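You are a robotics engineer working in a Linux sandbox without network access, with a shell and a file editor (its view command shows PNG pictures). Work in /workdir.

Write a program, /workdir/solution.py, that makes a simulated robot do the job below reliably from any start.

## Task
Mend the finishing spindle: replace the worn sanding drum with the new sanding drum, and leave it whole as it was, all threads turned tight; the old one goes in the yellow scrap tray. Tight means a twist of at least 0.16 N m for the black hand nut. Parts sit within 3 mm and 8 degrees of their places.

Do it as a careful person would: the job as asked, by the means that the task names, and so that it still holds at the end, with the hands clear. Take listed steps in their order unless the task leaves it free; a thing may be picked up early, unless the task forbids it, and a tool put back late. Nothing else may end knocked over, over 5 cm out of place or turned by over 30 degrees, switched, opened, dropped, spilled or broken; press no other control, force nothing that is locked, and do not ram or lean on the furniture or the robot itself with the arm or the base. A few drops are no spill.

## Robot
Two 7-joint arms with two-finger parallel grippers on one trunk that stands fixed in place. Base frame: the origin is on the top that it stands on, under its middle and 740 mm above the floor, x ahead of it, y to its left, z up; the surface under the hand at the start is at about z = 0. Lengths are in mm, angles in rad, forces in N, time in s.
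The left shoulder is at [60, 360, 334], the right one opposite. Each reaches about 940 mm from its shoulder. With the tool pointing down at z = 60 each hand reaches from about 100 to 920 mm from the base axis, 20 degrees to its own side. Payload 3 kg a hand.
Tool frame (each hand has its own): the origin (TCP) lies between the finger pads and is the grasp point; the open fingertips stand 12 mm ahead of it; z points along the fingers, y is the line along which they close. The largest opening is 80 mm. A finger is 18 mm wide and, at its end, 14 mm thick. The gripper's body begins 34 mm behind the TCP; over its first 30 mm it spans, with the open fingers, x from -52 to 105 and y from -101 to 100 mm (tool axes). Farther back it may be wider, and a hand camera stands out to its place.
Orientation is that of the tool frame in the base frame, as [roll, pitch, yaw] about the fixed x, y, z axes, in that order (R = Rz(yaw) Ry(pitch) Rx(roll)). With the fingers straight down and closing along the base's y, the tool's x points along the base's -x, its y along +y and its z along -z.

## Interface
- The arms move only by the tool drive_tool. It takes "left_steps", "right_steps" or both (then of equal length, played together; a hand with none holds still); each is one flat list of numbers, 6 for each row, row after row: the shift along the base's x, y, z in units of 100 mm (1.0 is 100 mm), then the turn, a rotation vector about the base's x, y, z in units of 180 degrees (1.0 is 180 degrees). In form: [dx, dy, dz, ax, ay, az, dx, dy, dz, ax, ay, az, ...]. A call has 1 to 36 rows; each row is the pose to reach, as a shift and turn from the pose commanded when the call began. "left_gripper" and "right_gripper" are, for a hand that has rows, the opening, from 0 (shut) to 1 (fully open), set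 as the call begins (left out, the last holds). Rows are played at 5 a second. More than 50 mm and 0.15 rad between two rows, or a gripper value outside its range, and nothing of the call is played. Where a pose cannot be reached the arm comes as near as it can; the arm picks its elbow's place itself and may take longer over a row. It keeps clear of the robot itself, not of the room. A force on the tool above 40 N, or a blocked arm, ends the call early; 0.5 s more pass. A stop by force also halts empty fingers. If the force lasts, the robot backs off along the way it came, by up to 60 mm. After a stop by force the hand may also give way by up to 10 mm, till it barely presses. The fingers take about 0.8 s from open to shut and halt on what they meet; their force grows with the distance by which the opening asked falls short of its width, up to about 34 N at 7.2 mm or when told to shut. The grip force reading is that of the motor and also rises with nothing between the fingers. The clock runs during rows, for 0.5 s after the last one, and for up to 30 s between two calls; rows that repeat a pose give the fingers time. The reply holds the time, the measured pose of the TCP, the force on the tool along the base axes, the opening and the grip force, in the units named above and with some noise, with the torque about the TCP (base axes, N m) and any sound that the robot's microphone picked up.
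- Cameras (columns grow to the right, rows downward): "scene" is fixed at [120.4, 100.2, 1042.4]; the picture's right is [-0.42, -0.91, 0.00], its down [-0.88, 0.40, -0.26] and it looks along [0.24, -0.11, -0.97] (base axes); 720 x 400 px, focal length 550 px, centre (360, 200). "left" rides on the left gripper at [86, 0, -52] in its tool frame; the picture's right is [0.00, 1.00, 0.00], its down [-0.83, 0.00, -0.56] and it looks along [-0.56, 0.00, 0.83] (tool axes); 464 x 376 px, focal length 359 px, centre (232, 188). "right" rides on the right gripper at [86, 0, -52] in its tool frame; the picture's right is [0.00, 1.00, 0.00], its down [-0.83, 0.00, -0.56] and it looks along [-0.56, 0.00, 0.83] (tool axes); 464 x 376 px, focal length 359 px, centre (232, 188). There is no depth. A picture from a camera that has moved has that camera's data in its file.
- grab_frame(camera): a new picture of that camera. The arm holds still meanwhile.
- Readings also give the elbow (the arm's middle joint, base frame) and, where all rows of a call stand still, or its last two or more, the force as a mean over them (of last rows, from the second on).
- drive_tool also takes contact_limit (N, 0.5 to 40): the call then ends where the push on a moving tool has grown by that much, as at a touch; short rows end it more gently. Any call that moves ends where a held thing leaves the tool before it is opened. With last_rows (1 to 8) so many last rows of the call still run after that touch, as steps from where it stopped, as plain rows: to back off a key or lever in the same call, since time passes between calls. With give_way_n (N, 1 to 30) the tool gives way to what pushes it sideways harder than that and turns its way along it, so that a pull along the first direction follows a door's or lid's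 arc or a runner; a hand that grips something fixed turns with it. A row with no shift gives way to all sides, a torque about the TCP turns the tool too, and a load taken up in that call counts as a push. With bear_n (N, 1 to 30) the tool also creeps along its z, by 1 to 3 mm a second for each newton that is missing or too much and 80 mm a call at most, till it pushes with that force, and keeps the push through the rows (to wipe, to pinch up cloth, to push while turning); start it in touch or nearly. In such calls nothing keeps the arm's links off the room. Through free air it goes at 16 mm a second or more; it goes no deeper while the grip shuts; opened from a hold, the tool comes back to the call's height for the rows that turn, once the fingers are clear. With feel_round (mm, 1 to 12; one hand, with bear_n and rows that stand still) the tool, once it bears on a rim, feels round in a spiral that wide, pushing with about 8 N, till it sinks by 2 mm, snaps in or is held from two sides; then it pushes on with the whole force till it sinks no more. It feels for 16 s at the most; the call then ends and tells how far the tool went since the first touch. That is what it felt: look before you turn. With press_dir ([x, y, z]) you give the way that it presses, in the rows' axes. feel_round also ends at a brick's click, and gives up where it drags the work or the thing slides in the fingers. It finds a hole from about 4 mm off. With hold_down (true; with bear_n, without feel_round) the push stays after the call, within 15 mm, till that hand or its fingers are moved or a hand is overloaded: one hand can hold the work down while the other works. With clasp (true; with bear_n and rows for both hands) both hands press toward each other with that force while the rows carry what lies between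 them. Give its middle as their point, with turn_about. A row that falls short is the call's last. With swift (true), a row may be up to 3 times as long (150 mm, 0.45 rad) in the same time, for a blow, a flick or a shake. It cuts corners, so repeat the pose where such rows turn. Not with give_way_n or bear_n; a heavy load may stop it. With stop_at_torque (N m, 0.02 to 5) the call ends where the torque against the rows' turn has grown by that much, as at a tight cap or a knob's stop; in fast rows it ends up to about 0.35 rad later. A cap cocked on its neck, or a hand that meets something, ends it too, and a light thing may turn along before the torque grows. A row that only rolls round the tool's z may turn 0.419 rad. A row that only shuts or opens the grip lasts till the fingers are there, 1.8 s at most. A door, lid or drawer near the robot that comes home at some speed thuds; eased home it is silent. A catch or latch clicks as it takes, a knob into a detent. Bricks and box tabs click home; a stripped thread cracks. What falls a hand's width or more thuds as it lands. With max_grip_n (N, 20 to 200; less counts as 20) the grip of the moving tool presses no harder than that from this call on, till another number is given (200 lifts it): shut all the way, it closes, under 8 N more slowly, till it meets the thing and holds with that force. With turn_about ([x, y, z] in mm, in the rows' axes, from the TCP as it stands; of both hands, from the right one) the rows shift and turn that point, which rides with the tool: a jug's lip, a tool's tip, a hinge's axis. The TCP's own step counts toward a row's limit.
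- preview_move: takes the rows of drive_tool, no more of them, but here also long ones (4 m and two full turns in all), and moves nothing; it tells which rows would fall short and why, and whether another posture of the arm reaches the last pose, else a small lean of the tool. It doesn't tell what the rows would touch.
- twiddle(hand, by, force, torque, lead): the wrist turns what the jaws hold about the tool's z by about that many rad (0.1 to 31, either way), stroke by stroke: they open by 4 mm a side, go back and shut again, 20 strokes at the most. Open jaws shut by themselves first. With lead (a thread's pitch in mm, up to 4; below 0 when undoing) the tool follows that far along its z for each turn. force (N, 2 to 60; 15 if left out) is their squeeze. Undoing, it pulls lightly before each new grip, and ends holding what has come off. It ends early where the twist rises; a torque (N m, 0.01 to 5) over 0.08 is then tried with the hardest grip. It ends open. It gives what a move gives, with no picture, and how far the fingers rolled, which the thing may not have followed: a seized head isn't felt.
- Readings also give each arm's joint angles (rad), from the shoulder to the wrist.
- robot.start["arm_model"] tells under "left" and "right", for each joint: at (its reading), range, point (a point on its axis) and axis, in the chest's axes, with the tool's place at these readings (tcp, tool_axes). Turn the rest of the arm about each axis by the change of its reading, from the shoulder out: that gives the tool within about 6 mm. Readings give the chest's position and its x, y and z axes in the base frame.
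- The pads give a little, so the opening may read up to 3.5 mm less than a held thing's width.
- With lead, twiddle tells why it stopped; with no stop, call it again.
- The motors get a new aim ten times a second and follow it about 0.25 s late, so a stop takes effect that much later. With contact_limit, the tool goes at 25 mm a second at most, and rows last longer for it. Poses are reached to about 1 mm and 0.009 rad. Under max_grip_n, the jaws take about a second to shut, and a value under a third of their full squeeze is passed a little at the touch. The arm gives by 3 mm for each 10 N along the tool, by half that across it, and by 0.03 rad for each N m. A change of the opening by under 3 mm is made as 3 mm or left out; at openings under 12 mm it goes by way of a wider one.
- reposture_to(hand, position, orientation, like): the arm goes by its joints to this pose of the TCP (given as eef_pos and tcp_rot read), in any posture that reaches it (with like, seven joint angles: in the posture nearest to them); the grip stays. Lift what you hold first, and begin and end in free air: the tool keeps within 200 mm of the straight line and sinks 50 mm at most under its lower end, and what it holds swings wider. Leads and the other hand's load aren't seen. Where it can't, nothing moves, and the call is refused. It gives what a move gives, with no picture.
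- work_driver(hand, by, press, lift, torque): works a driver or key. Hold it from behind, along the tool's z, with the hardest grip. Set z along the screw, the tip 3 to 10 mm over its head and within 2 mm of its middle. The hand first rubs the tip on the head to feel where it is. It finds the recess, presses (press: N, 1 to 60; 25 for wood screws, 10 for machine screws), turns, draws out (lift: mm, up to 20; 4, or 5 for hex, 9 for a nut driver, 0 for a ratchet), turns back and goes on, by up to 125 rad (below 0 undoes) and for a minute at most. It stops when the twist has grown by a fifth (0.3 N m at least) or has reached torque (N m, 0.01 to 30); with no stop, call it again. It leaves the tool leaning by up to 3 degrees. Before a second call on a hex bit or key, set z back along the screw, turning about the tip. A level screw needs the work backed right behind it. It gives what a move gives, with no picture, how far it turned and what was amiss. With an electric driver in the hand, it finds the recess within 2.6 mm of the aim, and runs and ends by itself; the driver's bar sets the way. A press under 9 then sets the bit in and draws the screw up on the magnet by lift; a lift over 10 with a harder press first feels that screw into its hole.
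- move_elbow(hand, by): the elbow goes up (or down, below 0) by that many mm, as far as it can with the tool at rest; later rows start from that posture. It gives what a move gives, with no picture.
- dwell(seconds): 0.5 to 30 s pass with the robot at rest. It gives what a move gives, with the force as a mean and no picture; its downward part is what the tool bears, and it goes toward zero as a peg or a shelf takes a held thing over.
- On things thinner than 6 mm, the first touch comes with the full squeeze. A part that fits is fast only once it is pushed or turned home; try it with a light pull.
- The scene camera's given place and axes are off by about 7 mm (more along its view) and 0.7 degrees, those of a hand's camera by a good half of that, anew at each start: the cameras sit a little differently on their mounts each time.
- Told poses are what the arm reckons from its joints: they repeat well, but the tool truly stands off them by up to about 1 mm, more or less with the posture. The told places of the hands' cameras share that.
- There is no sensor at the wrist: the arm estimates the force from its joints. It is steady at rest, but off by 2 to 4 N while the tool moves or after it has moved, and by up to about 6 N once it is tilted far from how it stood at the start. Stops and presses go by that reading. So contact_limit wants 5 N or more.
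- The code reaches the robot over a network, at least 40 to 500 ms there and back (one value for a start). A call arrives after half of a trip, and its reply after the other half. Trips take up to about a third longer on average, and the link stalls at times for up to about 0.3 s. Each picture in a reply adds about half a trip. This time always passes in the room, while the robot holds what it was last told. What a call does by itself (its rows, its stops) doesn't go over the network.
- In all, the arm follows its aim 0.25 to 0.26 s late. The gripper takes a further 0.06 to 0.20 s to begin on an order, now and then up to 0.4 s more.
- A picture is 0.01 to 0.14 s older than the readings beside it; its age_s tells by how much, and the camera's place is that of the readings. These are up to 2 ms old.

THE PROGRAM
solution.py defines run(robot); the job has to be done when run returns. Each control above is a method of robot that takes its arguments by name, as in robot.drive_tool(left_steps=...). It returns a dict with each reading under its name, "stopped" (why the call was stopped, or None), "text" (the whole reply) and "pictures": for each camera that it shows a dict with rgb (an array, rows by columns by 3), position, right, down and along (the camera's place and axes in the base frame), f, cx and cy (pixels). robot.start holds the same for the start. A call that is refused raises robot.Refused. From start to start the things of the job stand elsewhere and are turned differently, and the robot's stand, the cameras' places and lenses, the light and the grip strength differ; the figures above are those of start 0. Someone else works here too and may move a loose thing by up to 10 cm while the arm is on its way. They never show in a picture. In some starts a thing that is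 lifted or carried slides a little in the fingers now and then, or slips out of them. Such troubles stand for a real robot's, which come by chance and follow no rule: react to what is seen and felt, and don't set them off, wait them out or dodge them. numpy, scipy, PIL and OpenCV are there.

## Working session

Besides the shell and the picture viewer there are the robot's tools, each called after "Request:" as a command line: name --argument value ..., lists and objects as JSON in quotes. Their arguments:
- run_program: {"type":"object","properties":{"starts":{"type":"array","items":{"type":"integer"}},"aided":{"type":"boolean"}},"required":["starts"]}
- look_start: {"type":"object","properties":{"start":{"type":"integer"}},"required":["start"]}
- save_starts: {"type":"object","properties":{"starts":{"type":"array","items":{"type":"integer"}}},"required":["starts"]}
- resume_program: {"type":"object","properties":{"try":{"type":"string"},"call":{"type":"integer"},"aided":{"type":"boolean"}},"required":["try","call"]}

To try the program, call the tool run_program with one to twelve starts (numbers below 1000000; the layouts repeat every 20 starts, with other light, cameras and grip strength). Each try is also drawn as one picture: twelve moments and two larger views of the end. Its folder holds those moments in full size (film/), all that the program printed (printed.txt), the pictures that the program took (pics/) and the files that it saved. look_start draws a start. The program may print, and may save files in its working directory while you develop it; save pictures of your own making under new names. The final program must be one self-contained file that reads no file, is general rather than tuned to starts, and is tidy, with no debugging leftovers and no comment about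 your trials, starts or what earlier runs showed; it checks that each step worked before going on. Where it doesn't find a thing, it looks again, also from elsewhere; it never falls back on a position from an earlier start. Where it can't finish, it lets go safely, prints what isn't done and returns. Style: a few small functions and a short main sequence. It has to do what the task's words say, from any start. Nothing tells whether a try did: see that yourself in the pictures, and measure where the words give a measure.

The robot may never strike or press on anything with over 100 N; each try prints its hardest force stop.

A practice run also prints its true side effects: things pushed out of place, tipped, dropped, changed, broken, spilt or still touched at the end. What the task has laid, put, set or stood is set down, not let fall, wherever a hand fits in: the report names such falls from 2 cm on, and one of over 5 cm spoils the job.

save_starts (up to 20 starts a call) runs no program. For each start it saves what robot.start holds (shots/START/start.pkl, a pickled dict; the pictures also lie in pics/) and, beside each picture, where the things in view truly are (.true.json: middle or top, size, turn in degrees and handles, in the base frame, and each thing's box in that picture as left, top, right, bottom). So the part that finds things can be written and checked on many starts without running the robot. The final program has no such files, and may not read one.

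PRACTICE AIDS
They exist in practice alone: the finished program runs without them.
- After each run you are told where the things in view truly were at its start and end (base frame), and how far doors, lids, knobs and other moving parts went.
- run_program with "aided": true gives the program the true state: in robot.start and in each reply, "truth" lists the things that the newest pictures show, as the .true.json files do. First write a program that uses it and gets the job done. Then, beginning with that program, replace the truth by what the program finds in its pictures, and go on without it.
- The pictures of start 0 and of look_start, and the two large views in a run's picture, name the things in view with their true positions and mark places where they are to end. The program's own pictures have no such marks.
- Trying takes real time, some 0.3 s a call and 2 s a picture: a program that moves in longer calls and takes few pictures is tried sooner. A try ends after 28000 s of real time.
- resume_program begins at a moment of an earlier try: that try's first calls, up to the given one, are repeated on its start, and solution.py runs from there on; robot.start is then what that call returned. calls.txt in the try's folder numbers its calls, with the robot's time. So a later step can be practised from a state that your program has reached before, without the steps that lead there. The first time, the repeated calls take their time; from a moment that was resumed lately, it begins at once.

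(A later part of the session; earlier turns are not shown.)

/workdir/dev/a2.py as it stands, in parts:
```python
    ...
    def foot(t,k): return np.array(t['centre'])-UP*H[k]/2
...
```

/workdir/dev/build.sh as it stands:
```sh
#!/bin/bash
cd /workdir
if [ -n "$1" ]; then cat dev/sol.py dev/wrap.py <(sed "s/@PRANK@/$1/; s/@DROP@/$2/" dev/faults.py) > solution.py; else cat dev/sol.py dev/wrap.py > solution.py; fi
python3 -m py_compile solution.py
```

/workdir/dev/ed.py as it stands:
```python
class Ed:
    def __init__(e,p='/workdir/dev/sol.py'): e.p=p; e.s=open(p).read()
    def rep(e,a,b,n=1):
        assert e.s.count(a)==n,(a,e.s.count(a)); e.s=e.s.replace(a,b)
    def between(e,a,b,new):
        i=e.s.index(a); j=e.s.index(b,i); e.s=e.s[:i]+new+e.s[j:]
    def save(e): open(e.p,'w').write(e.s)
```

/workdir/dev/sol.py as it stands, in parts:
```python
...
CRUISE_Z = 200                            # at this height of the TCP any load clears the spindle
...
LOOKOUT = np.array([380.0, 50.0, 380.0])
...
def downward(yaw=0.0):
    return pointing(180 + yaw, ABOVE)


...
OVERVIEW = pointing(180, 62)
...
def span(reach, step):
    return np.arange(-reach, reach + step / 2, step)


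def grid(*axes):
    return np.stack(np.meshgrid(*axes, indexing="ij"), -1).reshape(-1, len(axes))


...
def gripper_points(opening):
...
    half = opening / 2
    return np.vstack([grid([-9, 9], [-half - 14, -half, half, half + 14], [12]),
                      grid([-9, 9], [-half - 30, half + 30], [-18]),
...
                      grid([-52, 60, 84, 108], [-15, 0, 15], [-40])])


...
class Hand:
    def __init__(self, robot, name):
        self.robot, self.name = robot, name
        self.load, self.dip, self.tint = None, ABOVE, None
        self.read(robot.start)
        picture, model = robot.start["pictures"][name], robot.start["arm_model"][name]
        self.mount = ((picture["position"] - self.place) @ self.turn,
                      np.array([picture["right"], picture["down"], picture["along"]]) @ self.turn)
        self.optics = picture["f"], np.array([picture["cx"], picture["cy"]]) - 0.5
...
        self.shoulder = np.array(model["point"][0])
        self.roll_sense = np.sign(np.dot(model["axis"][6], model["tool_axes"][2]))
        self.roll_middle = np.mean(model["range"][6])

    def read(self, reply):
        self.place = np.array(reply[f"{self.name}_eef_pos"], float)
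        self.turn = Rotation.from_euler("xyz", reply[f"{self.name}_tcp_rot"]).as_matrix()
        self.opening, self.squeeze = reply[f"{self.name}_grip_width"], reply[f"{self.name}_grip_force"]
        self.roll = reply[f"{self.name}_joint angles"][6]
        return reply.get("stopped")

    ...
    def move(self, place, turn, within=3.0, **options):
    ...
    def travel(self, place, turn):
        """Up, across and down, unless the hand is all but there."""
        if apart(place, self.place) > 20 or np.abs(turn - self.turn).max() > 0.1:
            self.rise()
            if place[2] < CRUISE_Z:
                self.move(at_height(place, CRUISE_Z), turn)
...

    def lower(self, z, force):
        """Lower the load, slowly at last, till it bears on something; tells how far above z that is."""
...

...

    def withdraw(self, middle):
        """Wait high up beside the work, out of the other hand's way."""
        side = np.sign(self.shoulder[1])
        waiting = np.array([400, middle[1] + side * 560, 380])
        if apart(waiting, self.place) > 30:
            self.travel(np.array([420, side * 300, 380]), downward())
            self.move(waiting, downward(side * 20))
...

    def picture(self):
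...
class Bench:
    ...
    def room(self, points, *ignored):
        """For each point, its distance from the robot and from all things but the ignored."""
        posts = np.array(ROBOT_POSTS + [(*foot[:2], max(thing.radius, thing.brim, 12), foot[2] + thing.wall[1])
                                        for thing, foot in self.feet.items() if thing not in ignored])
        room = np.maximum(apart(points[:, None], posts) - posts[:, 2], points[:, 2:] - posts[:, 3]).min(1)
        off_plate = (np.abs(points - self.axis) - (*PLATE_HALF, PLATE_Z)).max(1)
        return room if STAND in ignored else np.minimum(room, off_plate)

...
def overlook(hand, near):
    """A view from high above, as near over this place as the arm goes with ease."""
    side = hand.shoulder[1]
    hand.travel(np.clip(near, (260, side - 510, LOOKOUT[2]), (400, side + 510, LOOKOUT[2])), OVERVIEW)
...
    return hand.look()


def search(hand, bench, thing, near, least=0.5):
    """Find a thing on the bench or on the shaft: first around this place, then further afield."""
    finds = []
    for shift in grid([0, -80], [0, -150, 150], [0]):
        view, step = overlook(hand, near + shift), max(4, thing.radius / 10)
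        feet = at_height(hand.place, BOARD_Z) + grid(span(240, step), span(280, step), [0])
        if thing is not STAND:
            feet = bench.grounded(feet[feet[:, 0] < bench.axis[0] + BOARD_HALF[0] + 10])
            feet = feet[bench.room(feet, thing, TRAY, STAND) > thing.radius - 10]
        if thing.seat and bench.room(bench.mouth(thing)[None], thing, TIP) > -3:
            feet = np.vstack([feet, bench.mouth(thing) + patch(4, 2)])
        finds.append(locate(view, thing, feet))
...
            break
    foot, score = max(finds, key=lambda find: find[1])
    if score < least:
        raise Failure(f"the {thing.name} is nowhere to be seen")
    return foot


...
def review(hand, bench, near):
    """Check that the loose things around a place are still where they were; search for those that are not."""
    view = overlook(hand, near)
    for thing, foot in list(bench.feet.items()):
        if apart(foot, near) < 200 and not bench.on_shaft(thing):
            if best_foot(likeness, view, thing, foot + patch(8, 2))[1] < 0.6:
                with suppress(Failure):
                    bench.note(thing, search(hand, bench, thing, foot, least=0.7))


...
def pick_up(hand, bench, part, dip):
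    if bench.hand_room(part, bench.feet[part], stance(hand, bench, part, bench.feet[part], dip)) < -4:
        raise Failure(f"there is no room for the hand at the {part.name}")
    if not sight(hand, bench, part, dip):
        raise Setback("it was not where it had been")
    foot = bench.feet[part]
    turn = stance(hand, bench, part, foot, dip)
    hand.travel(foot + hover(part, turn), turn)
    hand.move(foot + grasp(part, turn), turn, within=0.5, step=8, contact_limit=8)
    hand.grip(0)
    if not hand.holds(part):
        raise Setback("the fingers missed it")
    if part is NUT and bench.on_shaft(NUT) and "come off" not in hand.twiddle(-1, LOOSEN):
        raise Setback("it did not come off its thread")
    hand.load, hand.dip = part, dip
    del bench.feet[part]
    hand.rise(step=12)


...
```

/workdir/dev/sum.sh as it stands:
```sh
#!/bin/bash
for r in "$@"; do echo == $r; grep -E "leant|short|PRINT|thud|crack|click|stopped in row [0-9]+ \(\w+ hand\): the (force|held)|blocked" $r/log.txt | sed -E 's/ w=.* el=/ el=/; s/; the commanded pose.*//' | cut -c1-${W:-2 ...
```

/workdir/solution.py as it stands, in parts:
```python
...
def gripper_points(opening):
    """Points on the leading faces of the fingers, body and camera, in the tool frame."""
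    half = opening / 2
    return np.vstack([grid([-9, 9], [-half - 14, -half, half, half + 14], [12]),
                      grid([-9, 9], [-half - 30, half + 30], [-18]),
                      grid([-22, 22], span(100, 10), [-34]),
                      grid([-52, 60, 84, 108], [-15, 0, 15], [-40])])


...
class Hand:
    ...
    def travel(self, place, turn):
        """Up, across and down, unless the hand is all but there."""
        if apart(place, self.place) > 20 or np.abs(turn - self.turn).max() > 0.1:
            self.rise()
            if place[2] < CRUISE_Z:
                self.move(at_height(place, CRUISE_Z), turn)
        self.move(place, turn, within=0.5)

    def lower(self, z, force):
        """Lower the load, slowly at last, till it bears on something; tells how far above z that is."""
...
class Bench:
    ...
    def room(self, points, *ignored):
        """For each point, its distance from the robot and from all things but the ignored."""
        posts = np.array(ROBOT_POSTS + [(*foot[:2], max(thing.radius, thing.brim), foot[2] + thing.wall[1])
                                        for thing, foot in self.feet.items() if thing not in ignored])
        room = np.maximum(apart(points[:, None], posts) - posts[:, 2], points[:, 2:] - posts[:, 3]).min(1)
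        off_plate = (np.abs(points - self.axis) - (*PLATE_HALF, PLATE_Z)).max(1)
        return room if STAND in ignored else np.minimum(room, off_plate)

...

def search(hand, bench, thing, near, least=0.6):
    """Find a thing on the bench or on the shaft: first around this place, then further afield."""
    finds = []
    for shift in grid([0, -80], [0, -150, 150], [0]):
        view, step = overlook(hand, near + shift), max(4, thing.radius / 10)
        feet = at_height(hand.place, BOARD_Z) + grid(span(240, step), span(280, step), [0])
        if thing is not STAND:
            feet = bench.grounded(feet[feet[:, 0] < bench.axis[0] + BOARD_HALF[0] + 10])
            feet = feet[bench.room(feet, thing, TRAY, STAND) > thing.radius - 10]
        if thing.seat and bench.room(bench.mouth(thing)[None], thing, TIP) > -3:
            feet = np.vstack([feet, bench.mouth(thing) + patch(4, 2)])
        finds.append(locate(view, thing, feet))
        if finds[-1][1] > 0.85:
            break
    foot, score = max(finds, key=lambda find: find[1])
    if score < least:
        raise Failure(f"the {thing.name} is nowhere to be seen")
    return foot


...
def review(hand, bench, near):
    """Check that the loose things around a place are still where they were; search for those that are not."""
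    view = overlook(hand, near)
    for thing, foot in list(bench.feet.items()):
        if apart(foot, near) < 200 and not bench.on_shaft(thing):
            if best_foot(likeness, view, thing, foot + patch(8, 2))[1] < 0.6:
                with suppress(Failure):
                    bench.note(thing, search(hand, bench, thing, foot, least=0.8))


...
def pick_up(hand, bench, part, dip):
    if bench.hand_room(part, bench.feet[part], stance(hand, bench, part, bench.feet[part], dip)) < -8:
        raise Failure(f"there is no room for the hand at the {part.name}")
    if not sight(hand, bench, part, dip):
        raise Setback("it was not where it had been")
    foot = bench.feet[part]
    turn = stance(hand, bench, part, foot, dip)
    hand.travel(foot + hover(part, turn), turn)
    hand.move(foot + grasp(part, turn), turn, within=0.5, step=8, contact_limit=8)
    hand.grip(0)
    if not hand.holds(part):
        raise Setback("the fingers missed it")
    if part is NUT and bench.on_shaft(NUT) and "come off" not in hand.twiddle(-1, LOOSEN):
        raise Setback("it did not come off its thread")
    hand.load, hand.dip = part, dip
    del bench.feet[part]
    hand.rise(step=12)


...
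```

```bash
cd /workdir && python3 - <<'E'
import sys; sys.path.insert(0,'/workdir/dev')
from ed import Ed
e=Ed()
e.rep('least=0.6):','least=0.5):')
e.rep('if finds[-1][1] > 0.85:','if finds[-1][1] > 0.75:')
e.rep('least=0.8))','least=0.7))')
e.rep('''        self.shoulder = np.array''','''        self.easy_posture = robot.start[f"{name}_joint angles"]
        self.shoulder = np.array''')
e.rep('''    def withdraw(self''','''    def unwind(self):
        """High up and empty-handed, bring back the elbow, which wanders in a long run of moves."""
        if not self.load:
            with suppress(self.robot.Refused):
                angles = Rotation.from_matrix(self.turn).as_euler("xyz")
                self.read(self.robot.reposture_to(hand=self.name, position=self.place.tolist(),
                                                  orientation=angles.tolist(), like=list(self.easy_posture)))

    def withdraw(self''')
e.rep('''            self.move(waiting, downward(side * 20))
''','''            self.move(waiting, downward(side * 20))
            self.unwind()
''')
e.rep('''(400, side + 510, LOOKOUT[2])), OVERVIEW)
''','''(400, side + 510, LOOKOUT[2])), OVERVIEW)
    hand.unwind()
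''')
e.rep('''        self.move(place, turn, within=0.5)

    def lower''','''        self.move(place, turn, within=0.5, step=22 if place[2] < CRUISE_Z else 35)

    def lower''')
e.rep('''"""Points on the leading faces of the fingers, body and camera, in the tool frame."""''','''"""Points on the fingers, body and camera, in the tool frame."""''')
e.rep('''grid([-22, 22], span(100, 10), [-34]),''','''grid([-22, 0, 22], span(100, 10), [-34]),
                      grid([-31, 31], span(100, 10), np.arange(-110, -40, 10)),''')
e.rep('''(*foot[:2], max(thing.radius, thing.brim), foot''','''(*foot[:2], max(thing.radius, thing.brim, 12), foot''')
e.rep('dip)) < -8:','dip)) < -4:')
e.save()
E
python3 dev/plan.py | cut -c1-230; dev/build.sh 0.8 0
```

```text
(370, 60) han 0/9>0/10 | fla 0/2>0/10 | bru 0/10>0/10[-118.  110.] | spa s>s | wor s>s | wor 0/10>0/10 | new 0/10>0/10 | new s>s | spa s>s | bru 0/10>0/10 | fla 0/10>0/2 | han 0/10>0/9
(370, 160) han 0/9>0/10 | fla 0/2>0/10 | bru 0/10>0/10[-118.   10.] | spa s>s | wor s>s | wor 0/10>0/10 | new 0/10>0/10 | new s>s | spa s>s | bru 0/10>0/10 | fla 0/10>0/2 | han 0/10>0/9
(270, 10) han 0/9>0/10 | fla 0/2>0/10 | bru 0/10>-10/10[-118.  160.] | spa s>s | wor s>s | wor 0/6>0/10 | new -70/10>0/6 | new s>s | spa s>s | bru -10/10>0/10 | fla 0/10>0/2 | han 0/10>0/9
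(320, 160) han 0/9>0/10 | fla 0/2>0/10 | bru 0/10>0/10[-118.   10.] | spa s>s | wor s>s | wor 0/6>0/10 | new 20/10>0/6 | new s>s | spa s>s | bru 0/10>0/10 | fla 0/10>0/2 | han 0/10>0/9
(320, -40) han 0/9>0/10 | fla 0/2>0/10 | bru 0/10>0/10[-118.  210.] | spa s>s | wor s>s | wor 0/10>0/10 | new 10/10>0/10 | new s>s | spa s>s | bru 0/10>0/10 | fla 0/10>0/2 | han 0/10>0/9
(370, -40) han 0/9>0/10 | fla 0/2>0/10 | bru 0/10>0/10[-118.  210.] | spa s>s | wor s>s | wor 0/10>0/10 | new 0/10>0/10 | new s>s | spa s>s | bru 0/10>0/10 | fla 0/10>0/2 | han 0/10>0/9
(270, 160) han 0/-10>0/10 | fla 0/-10>0/10 | bru 0/10>-10/10[-118.   10.] | spa s>s | wor s>s | worL 0/10>0/10 | newL 0/10>0/10 | new s>s | spa s>s | bru -10/10>0/10 | fla 0/10>0/-10 | han 0/10>0/-10
(270, 110) han 0/9>0/10 | fla 0/2>0/10 | bru 0/10>-10/10[-118.   60.] | spa s>s | wor s>s | worL 0/10>0/10 | newL 0/10>0/10 | new s>s | spa s>s | bru -10/10>0/10 | fla 0/10>0/2 | han 0/10>0/9
(270, 60) han 0/9>0/10 | fla 0/2>0/10 | bru 0/10>-10/10[-118.  110.] | spa s>s | wor s>s | worL 0/10>0/10 | newL 0/10>0/10 | new s>s | spa s>s | bru -10/10>0/10 | fla 0/10>0/2 | han 0/10>0/9
(320, 110) han 0/9>0/10 | fla 0/2>0/10 | bru 0/10>0/10[-118.   60.] | spa s>s | wor s>s | wor 0/10>0/10 | new 0/10>0/10 | new s>s | spa s>s | bru 0/10>0/10 | fla 0/10>0/2 | han 0/10>0/9
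```

Request:
run_program --starts '[4,15]' --aided true

```text
start 4: the program ran to its end; ended at 449 s after 172 calls; force stops 0; side effects: none; picture: runs/033_start4/film.png
truly, at the start (base frame, mm): new sanding drum middle [205.0, -120.0, 29.0], turned 142.0 degrees; polishing brush wheel middle [270.0, 10.0, 104.0], turned -90.0 degrees; steel flange middle [270.0, 10.0, 126.0], turned -90.0 degrees; black hand nut middle [270.0, 10.0, 141.0], turned -90.0 degrees; scrap tray top [325.0, -165.0, 16.0], turned -90.0 degrees; spindle leaflet middle [539.0, -6.0, 133.0], turned -90.0 degrees; yellow scrap tray middle [325.0, -165.0, 25.0], turned -90.0 degrees; orange buffing cloth middle [386.0, -419.0, 15.0], its own corners [[335.0, -399.0, 1.0], [272.0, -452.0, 12.0], [486.0, -387.0, 1.0], [444.0, -318.0, 1.0]], 30% lying open; spindle stand middle [270.0, 10.0, 77.0], turned -90.0 degrees; spindle board middle [270.0, 10.0, 6.0], turned -90.0 degrees
truly, at the end (base frame, mm): new sanding drum middle [205.0, -120.0, 29.0], turned 142.0 degrees; brass spacer middle [314.0, 115.0, 19.0], turned -89.0 degrees; polishing brush wheel middle [152.0, 171.0, 30.0], turned -100.0 degrees; steel flange middle [382.0, 146.0, 16.0], turned -90.0 degrees; black hand nut middle [335.0, 151.0, 22.0], turned -81.0 degrees; worn sanding drum middle [270.0, 10.0, 55.0], turned -90.0 degrees; scrap tray top [325.0, -165.0, 16.0], turned -90.0 degrees; blue work t-shirt middle [382.0, 493.0, 44.0], its own corners (two of the hem, then the upper outer ends) [[288.0, 485.0, 4.0], [392.0, 512.0, 2.0], [301.0, 364.0, 12.0], [313.0, 552.0, 1.0]], the middle of its top edge [492.0, 461.0, 4.0], 12% lying open; orange buffing cloth middle [386.0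, -419.0, 15.0], its own corners [[335.0, -399.0, 1.0], [272.0, -452.0, 12.0], [486.0, -387.0, 1.0], [444.0, -318.0, 1.0]], 30% lying open
Stopped: there is no room for the hand at the worn drum. Not done: worn drum to the tray, new drum to the spindle, spacer to the spindle, brush wheel to the spindle, flange to the spindle, hand nut to the spindle

start 15: the program ran to its end; ended at 428 s after 132 calls; force stops 0; side effects: none; picture: runs/033_start15/film.png
truly, at the start (base frame, mm): new sanding drum middle [183.0, -25.0, 29.0], turned 53.0 degrees; polishing brush wheel middle [320.0, 160.0, 104.0], turned -90.0 degrees; steel flange middle [320.0, 160.0, 126.0], turned -90.0 degrees; black hand nut middle [320.0, 160.0, 141.0], turned -90.0 degrees; worn sanding drum middle [320.0, 160.0, 55.0], turned -90.0 degrees; scrap tray top [375.0, -15.0, 16.0], turned -90.0 degrees; spindle leaflet middle [584.0, 169.0, 133.0], turned -92.0 degrees; yellow scrap tray middle [375.0, -15.0, 25.0], turned -90.0 degrees; blue work t-shirt middle [432.0, 643.0, 44.0], its own corners (two of the hem, then the upper outer ends) [[338.0, 635.0, 4.0], [443.0, 661.0, 2.0], [351.0, 514.0, 12.0], [363.0, 702.0, 1.0]], the middle of its top edge [542.0, 611.0, 4.0], 12% lying open; orange buffing cloth middle [436.0, -269.0, 15.0], its own corners [[385.0, -249.0, 1.0], [322.0, -302.0, 12.0], [536.0, -237.0, 1.0], [494.0, -168.0, 1.0]], 30% lying open; spindle stand middle [320.0, 160.0, 77.0], turned -90.0 degrees
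truly, at the end (base frame, mm): new sanding drum middle [183.0, -25.0, 29.0], turned 53.0 degrees; polishing brush wheel middle [200.0, 187.0, 30.0], turned -66.0 degrees; steel flange middle [432.0, 295.0, 16.0], turned -91.0 degrees; black hand nut middle [433.0, 375.0, 22.0], turned -96.0 degrees; blue work t-shirt middle [432.0, 643.0, 44.0], its own corners (two of the hem, then the upper outer ends) [[338.0, 635.0, 4.0], [443.0, 661.0, 2.0], [351.0, 514.0, 12.0], [363.0, 702.0, 1.0]], the middle of its top edge [542.0, 611.0, 4.0], 12% lying open; orange buffing cloth middle [436.0, -269.0, 15.0], its own corners [[385.0, -249.0, 1.0], [322.0, -302.0, 12.0], [536.0, -237.0, 1.0], [494.0, -168.0, 1.0]], 30% lying open
Stopped: the right hand cannot reach [192. 237. 200.]. Not done: brush wheel to the rest, spacer to the rest, worn drum to the tray, new drum to the spindle, spacer to the spindle, brush wheel to the spindle, flange to the spindle, hand nut to the spindle
```

```bash
cd /workdir && dev/sum.sh runs/033_*; grep -h -B1 repos runs/033_start15/log.txt | sed -E 's/ w=.* q=/ q=/' | cut -c1-200 | awk 'NR<4 || NR>40 && NR<62'
```

```text
== runs/033_start15
PRINT [prank brush wheel [201. 170.  12.] -> [192. 237.  12.] dip 90]
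122 t=401.7 right drive p=[199.2, 186.4, 200.0] el=[ 124 -223  623]  ['right hand out of reach, approached as far as the arm can: row 4 (row 4: the arm would meet the other arm; short by 5.0 mm and 0.122 rad)']
123 t=402.9 right drive p=[199.1, 186.4, 200.1] el=[ 124 -223  623]  ['right hand out of reach, approached as far as the arm can: row 1 (row 1: the arm would meet the other arm; short by 5.0 mm and 0.14 rad)']
PRINT Stopped: the right hand cannot reach [192. 237. 200.]. Not done: brush wheel to the rest, spacer to the rest, worn drum to the tray, new drum to the spindle, spacer to the spindle, brush wheel to the spin
== runs/033_start4
PRINT [prank hand nut [384. 226.  12.] -> [338. 151.  12.] dip 90]
PRINT Stopped: there is no room for the hand at the worn drum. Not done: worn drum to the tray, new drum to the spindle, spacer to the spindle, brush wheel to the spindle, flange to the spindle, hand nut to the
3 t=6.9 right drive p=[399.8, -509.7, 379.6] q=[ 0.  -0.6 -0.4  2.5 -0.2  1.2  0.1] el=[ -62 -389  636]  
4 t=8.5 right repos p=[399.8, -509.9, 379.5] q=[-0.3 -0.6 -0.1  2.5 -0.1  1.2 -0. ] el=[ -44 -338  643]  
--
```

```bash
cd /workdir && grep -h "left repos" runs/033_start15/log.txt runs/033_start4/log.txt | sed -E 's/ w=.* q=/ q=/' | cut -c1-160 | head -14; cat dev/sol.py > solution.py; cat >> solution.py <<'E'

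def run(robot):
    left, right = Hand(robot, "left"), Hand(robot, "right")
    np.set_printoptions(precision=1,suppress=True)
    out=open('map.txt','w')
    left.withdraw(np.array([320,110,0]))
    overlook(right, np.array([260,150,0]))
    right.travel(np.array([300.,120,200]),downward())
    def ok(x,y,yaw):
        sh=(np.array([x,y,200])-right.place)/100; r=[0,0,yaw/180]
        t=robot.preview_move(right_steps=list(sh)+r+list(sh+[0,0,-1.49])+r)['text']
        if (x,y,yaw) in((140,260,0),(230,50,0)): out.write(t[:500]+'\n')
        return 'O' if 'other arm' in t else 'M' if 'meet' in t else 'x' if 'short by' in t else '.'
    for like in (None,[0.9,-0.5,-1.4,2.4,-0.6,1.2,0]):
        if like:
            r=robot.reposture_to(hand='left',position=left.place.tolist(),orientation=Rotation.from_matrix(left.turn).as_euler('xyz').tolist(),like=like)
        r=robot.dwell(seconds=0.5); out.write(f"left {r['left_joint angles']} {r['left_elbow']}\n")
        for x in (110,150,190,230):
            out.write(f"x={x} "+' '.join(f"{y}:"+''.join(ok(x,y,yaw) for yaw in (-20,0,20,45,70,100)) for y in (0,60,120,170,215,260))+'\n'); out.flush()
    ok(140,260,0); ok(230,50,0)
E
```

```text
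15 t=25.1 left repos p=[380.1, 50.3, 380.4] q=[-0.1 -0.1  0.7  2.   0.3  1.6  0.5] el=[ 85 309 656]  
18 t=29.4 left repos p=[281.5, 41.9, 379.7] q=[-0.  -0.4  0.7  2.2  0.5  1.7  0.5] el=[-10 307 649]  
22 t=34.8 left repos p=[282.1, 42.5, 379.8] q=[-0.  -0.4  0.7  2.2  0.5  1.7  0.5] el=[ -9 307 649]  
30 t=49.2 left repos p=[399.9, 377.5, 380.1] q=[-0.2 -0.3  0.1  2.3  0.   1.7 -0.1] el=[ 32 345 659]  
55 t=280.1 left repos p=[400.5, 294.9, 380.2] q=[ 0.2 -0.3 -0.1  2.3  0.1  1.7  0.2] el=[ 37 373 660]  
78 t=324.2 left repos p=[399.5, 720.6, 379.6] q=[-0.5 -0.2 -0.3  2.2 -0.1  1.2 -0.4] el=[ 60 390 659]  
16 t=18.9 left repos p=[379.7, 50.0, 379.5] q=[ 0.8 -0.1 -0.1  2.   0.3  1.6  0.6] el=[103 333 657]  
20 t=24.1 left repos p=[260.2, -109.4, 380.5] q=[ 0.9 -0.   0.1  1.9  0.4  1.5  0.9] el=[103 290 650]  
23 t=27.1 left repos p=[260.2, -109.3, 380.2] q=[0.9 0.  0.1 1.9 0.4 1.5 0.9] el=[104 289 650]  
31 t=39.3 left repos p=[383.6, 225.9, 380.0] q=[ 0.7 -0.4 -0.3  2.3  0.1  1.7  0.4] el=[ 48 402 658]  
73 t=292.5 left repos p=[381.7, 145.1, 381.2] q=[ 0.8 -0.3 -0.3  2.2  0.2  1.6  0.5] el=[ 74 382 660]  
77 t=296.3 left repos p=[384.6, 225.0, 380.1] q=[ 0.7 -0.4 -0.4  2.3  0.1  1.7  0.4] el=[ 52 407 657]  
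102 t=336.4 left repos p=[399.5, 570.2, 380.2] q=[-0.2 -0.5 -0.3  2.4 -0.2  1.2 -0.1] el=[-31 365 648]  
141 t=399.1 left repos p=[314.9, 114.4, 380.2] q=[ 0.8 -0.4 -0.2  2.3  0.2  1.6  0.6] el=[ 39 400 657]  
```

Request:
run_program --starts '[4]' --aided true

```text
start 4: the program crashed; ended at 14 s after 8 calls; force stops 0; side effects: none; picture: runs/034_start4/film.png
truly, at the start (base frame, mm): new sanding drum middle [205.0, -120.0, 29.0], turned 142.0 degrees; polishing brush wheel middle [270.0, 10.0, 104.0], turned -90.0 degrees; steel flange middle [270.0, 10.0, 126.0], turned -90.0 degrees; black hand nut middle [270.0, 10.0, 141.0], turned -90.0 degrees; scrap tray top [325.0, -165.0, 16.0], turned -90.0 degrees; spindle leaflet middle [539.0, -6.0, 133.0], turned -90.0 degrees; yellow scrap tray middle [325.0, -165.0, 25.0], turned -90.0 degrees; orange buffing cloth middle [386.0, -419.0, 15.0], its own corners [[335.0, -399.0, 1.0], [272.0, -452.0, 12.0], [486.0, -387.0, 1.0], [444.0, -318.0, 1.0]], 30% lying open; spindle stand middle [270.0, 10.0, 77.0], turned -90.0 degrees; spindle board middle [270.0, 10.0, 6.0], turned -90.0 degrees
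truly, at the end (base frame, mm): new sanding drum middle [205.0, -120.0, 29.0], turned 142.0 degrees; polishing brush wheel middle [270.0, 10.0, 104.0], turned -90.0 degrees; steel flange middle [270.0, 10.0, 126.0], turned -90.0 degrees; black hand nut middle [270.0, 10.0, 141.0], turned -90.0 degrees; scrap tray top [325.0, -165.0, 16.0], turned -90.0 degrees; blue work t-shirt middle [382.0, 493.0, 44.0], its own corners (two of the hem, then the upper outer ends) [[288.0, 485.0, 4.0], [392.0, 512.0, 2.0], [301.0, 364.0, 12.0], [313.0, 552.0, 1.0]], the middle of its top edge [492.0, 461.0, 4.0], 12% lying open; spindle stand middle [270.0, 10.0, 77.0], turned -90.0 degrees; spindle board middle [270.0, 10.0, 6.0], turned -90.0 degrees; spindle leaflet middle [539.0, -6.0, 133.0], turned -90.0 degrees
Traceback (most recent call last):
  File "solution.py", line 722, in run
    overlook(right, np.array([260,150,0]))
    ~~~~~~~~^^^^^^^^^^^^^^^^^^^^^^^^^^^^^^
  File "solution.py", line 471, in overlook
    return hand.look()
           ~~~~~~~~~^^
  File "solution.py", line 379, in look
    view = View(log_colours(self.picture()) - self.tint, *self.optics,
                ~~~~~~~~~~~~~~~~~~~~~~~~~~~~^~~~~~~~~~~
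TypeError: unsupported operand type(s) for -: 'float' and 'NoneType'
```

```bash
cd /workdir && cat runs/034_start4/map.txt
```

```text
(no output)
```

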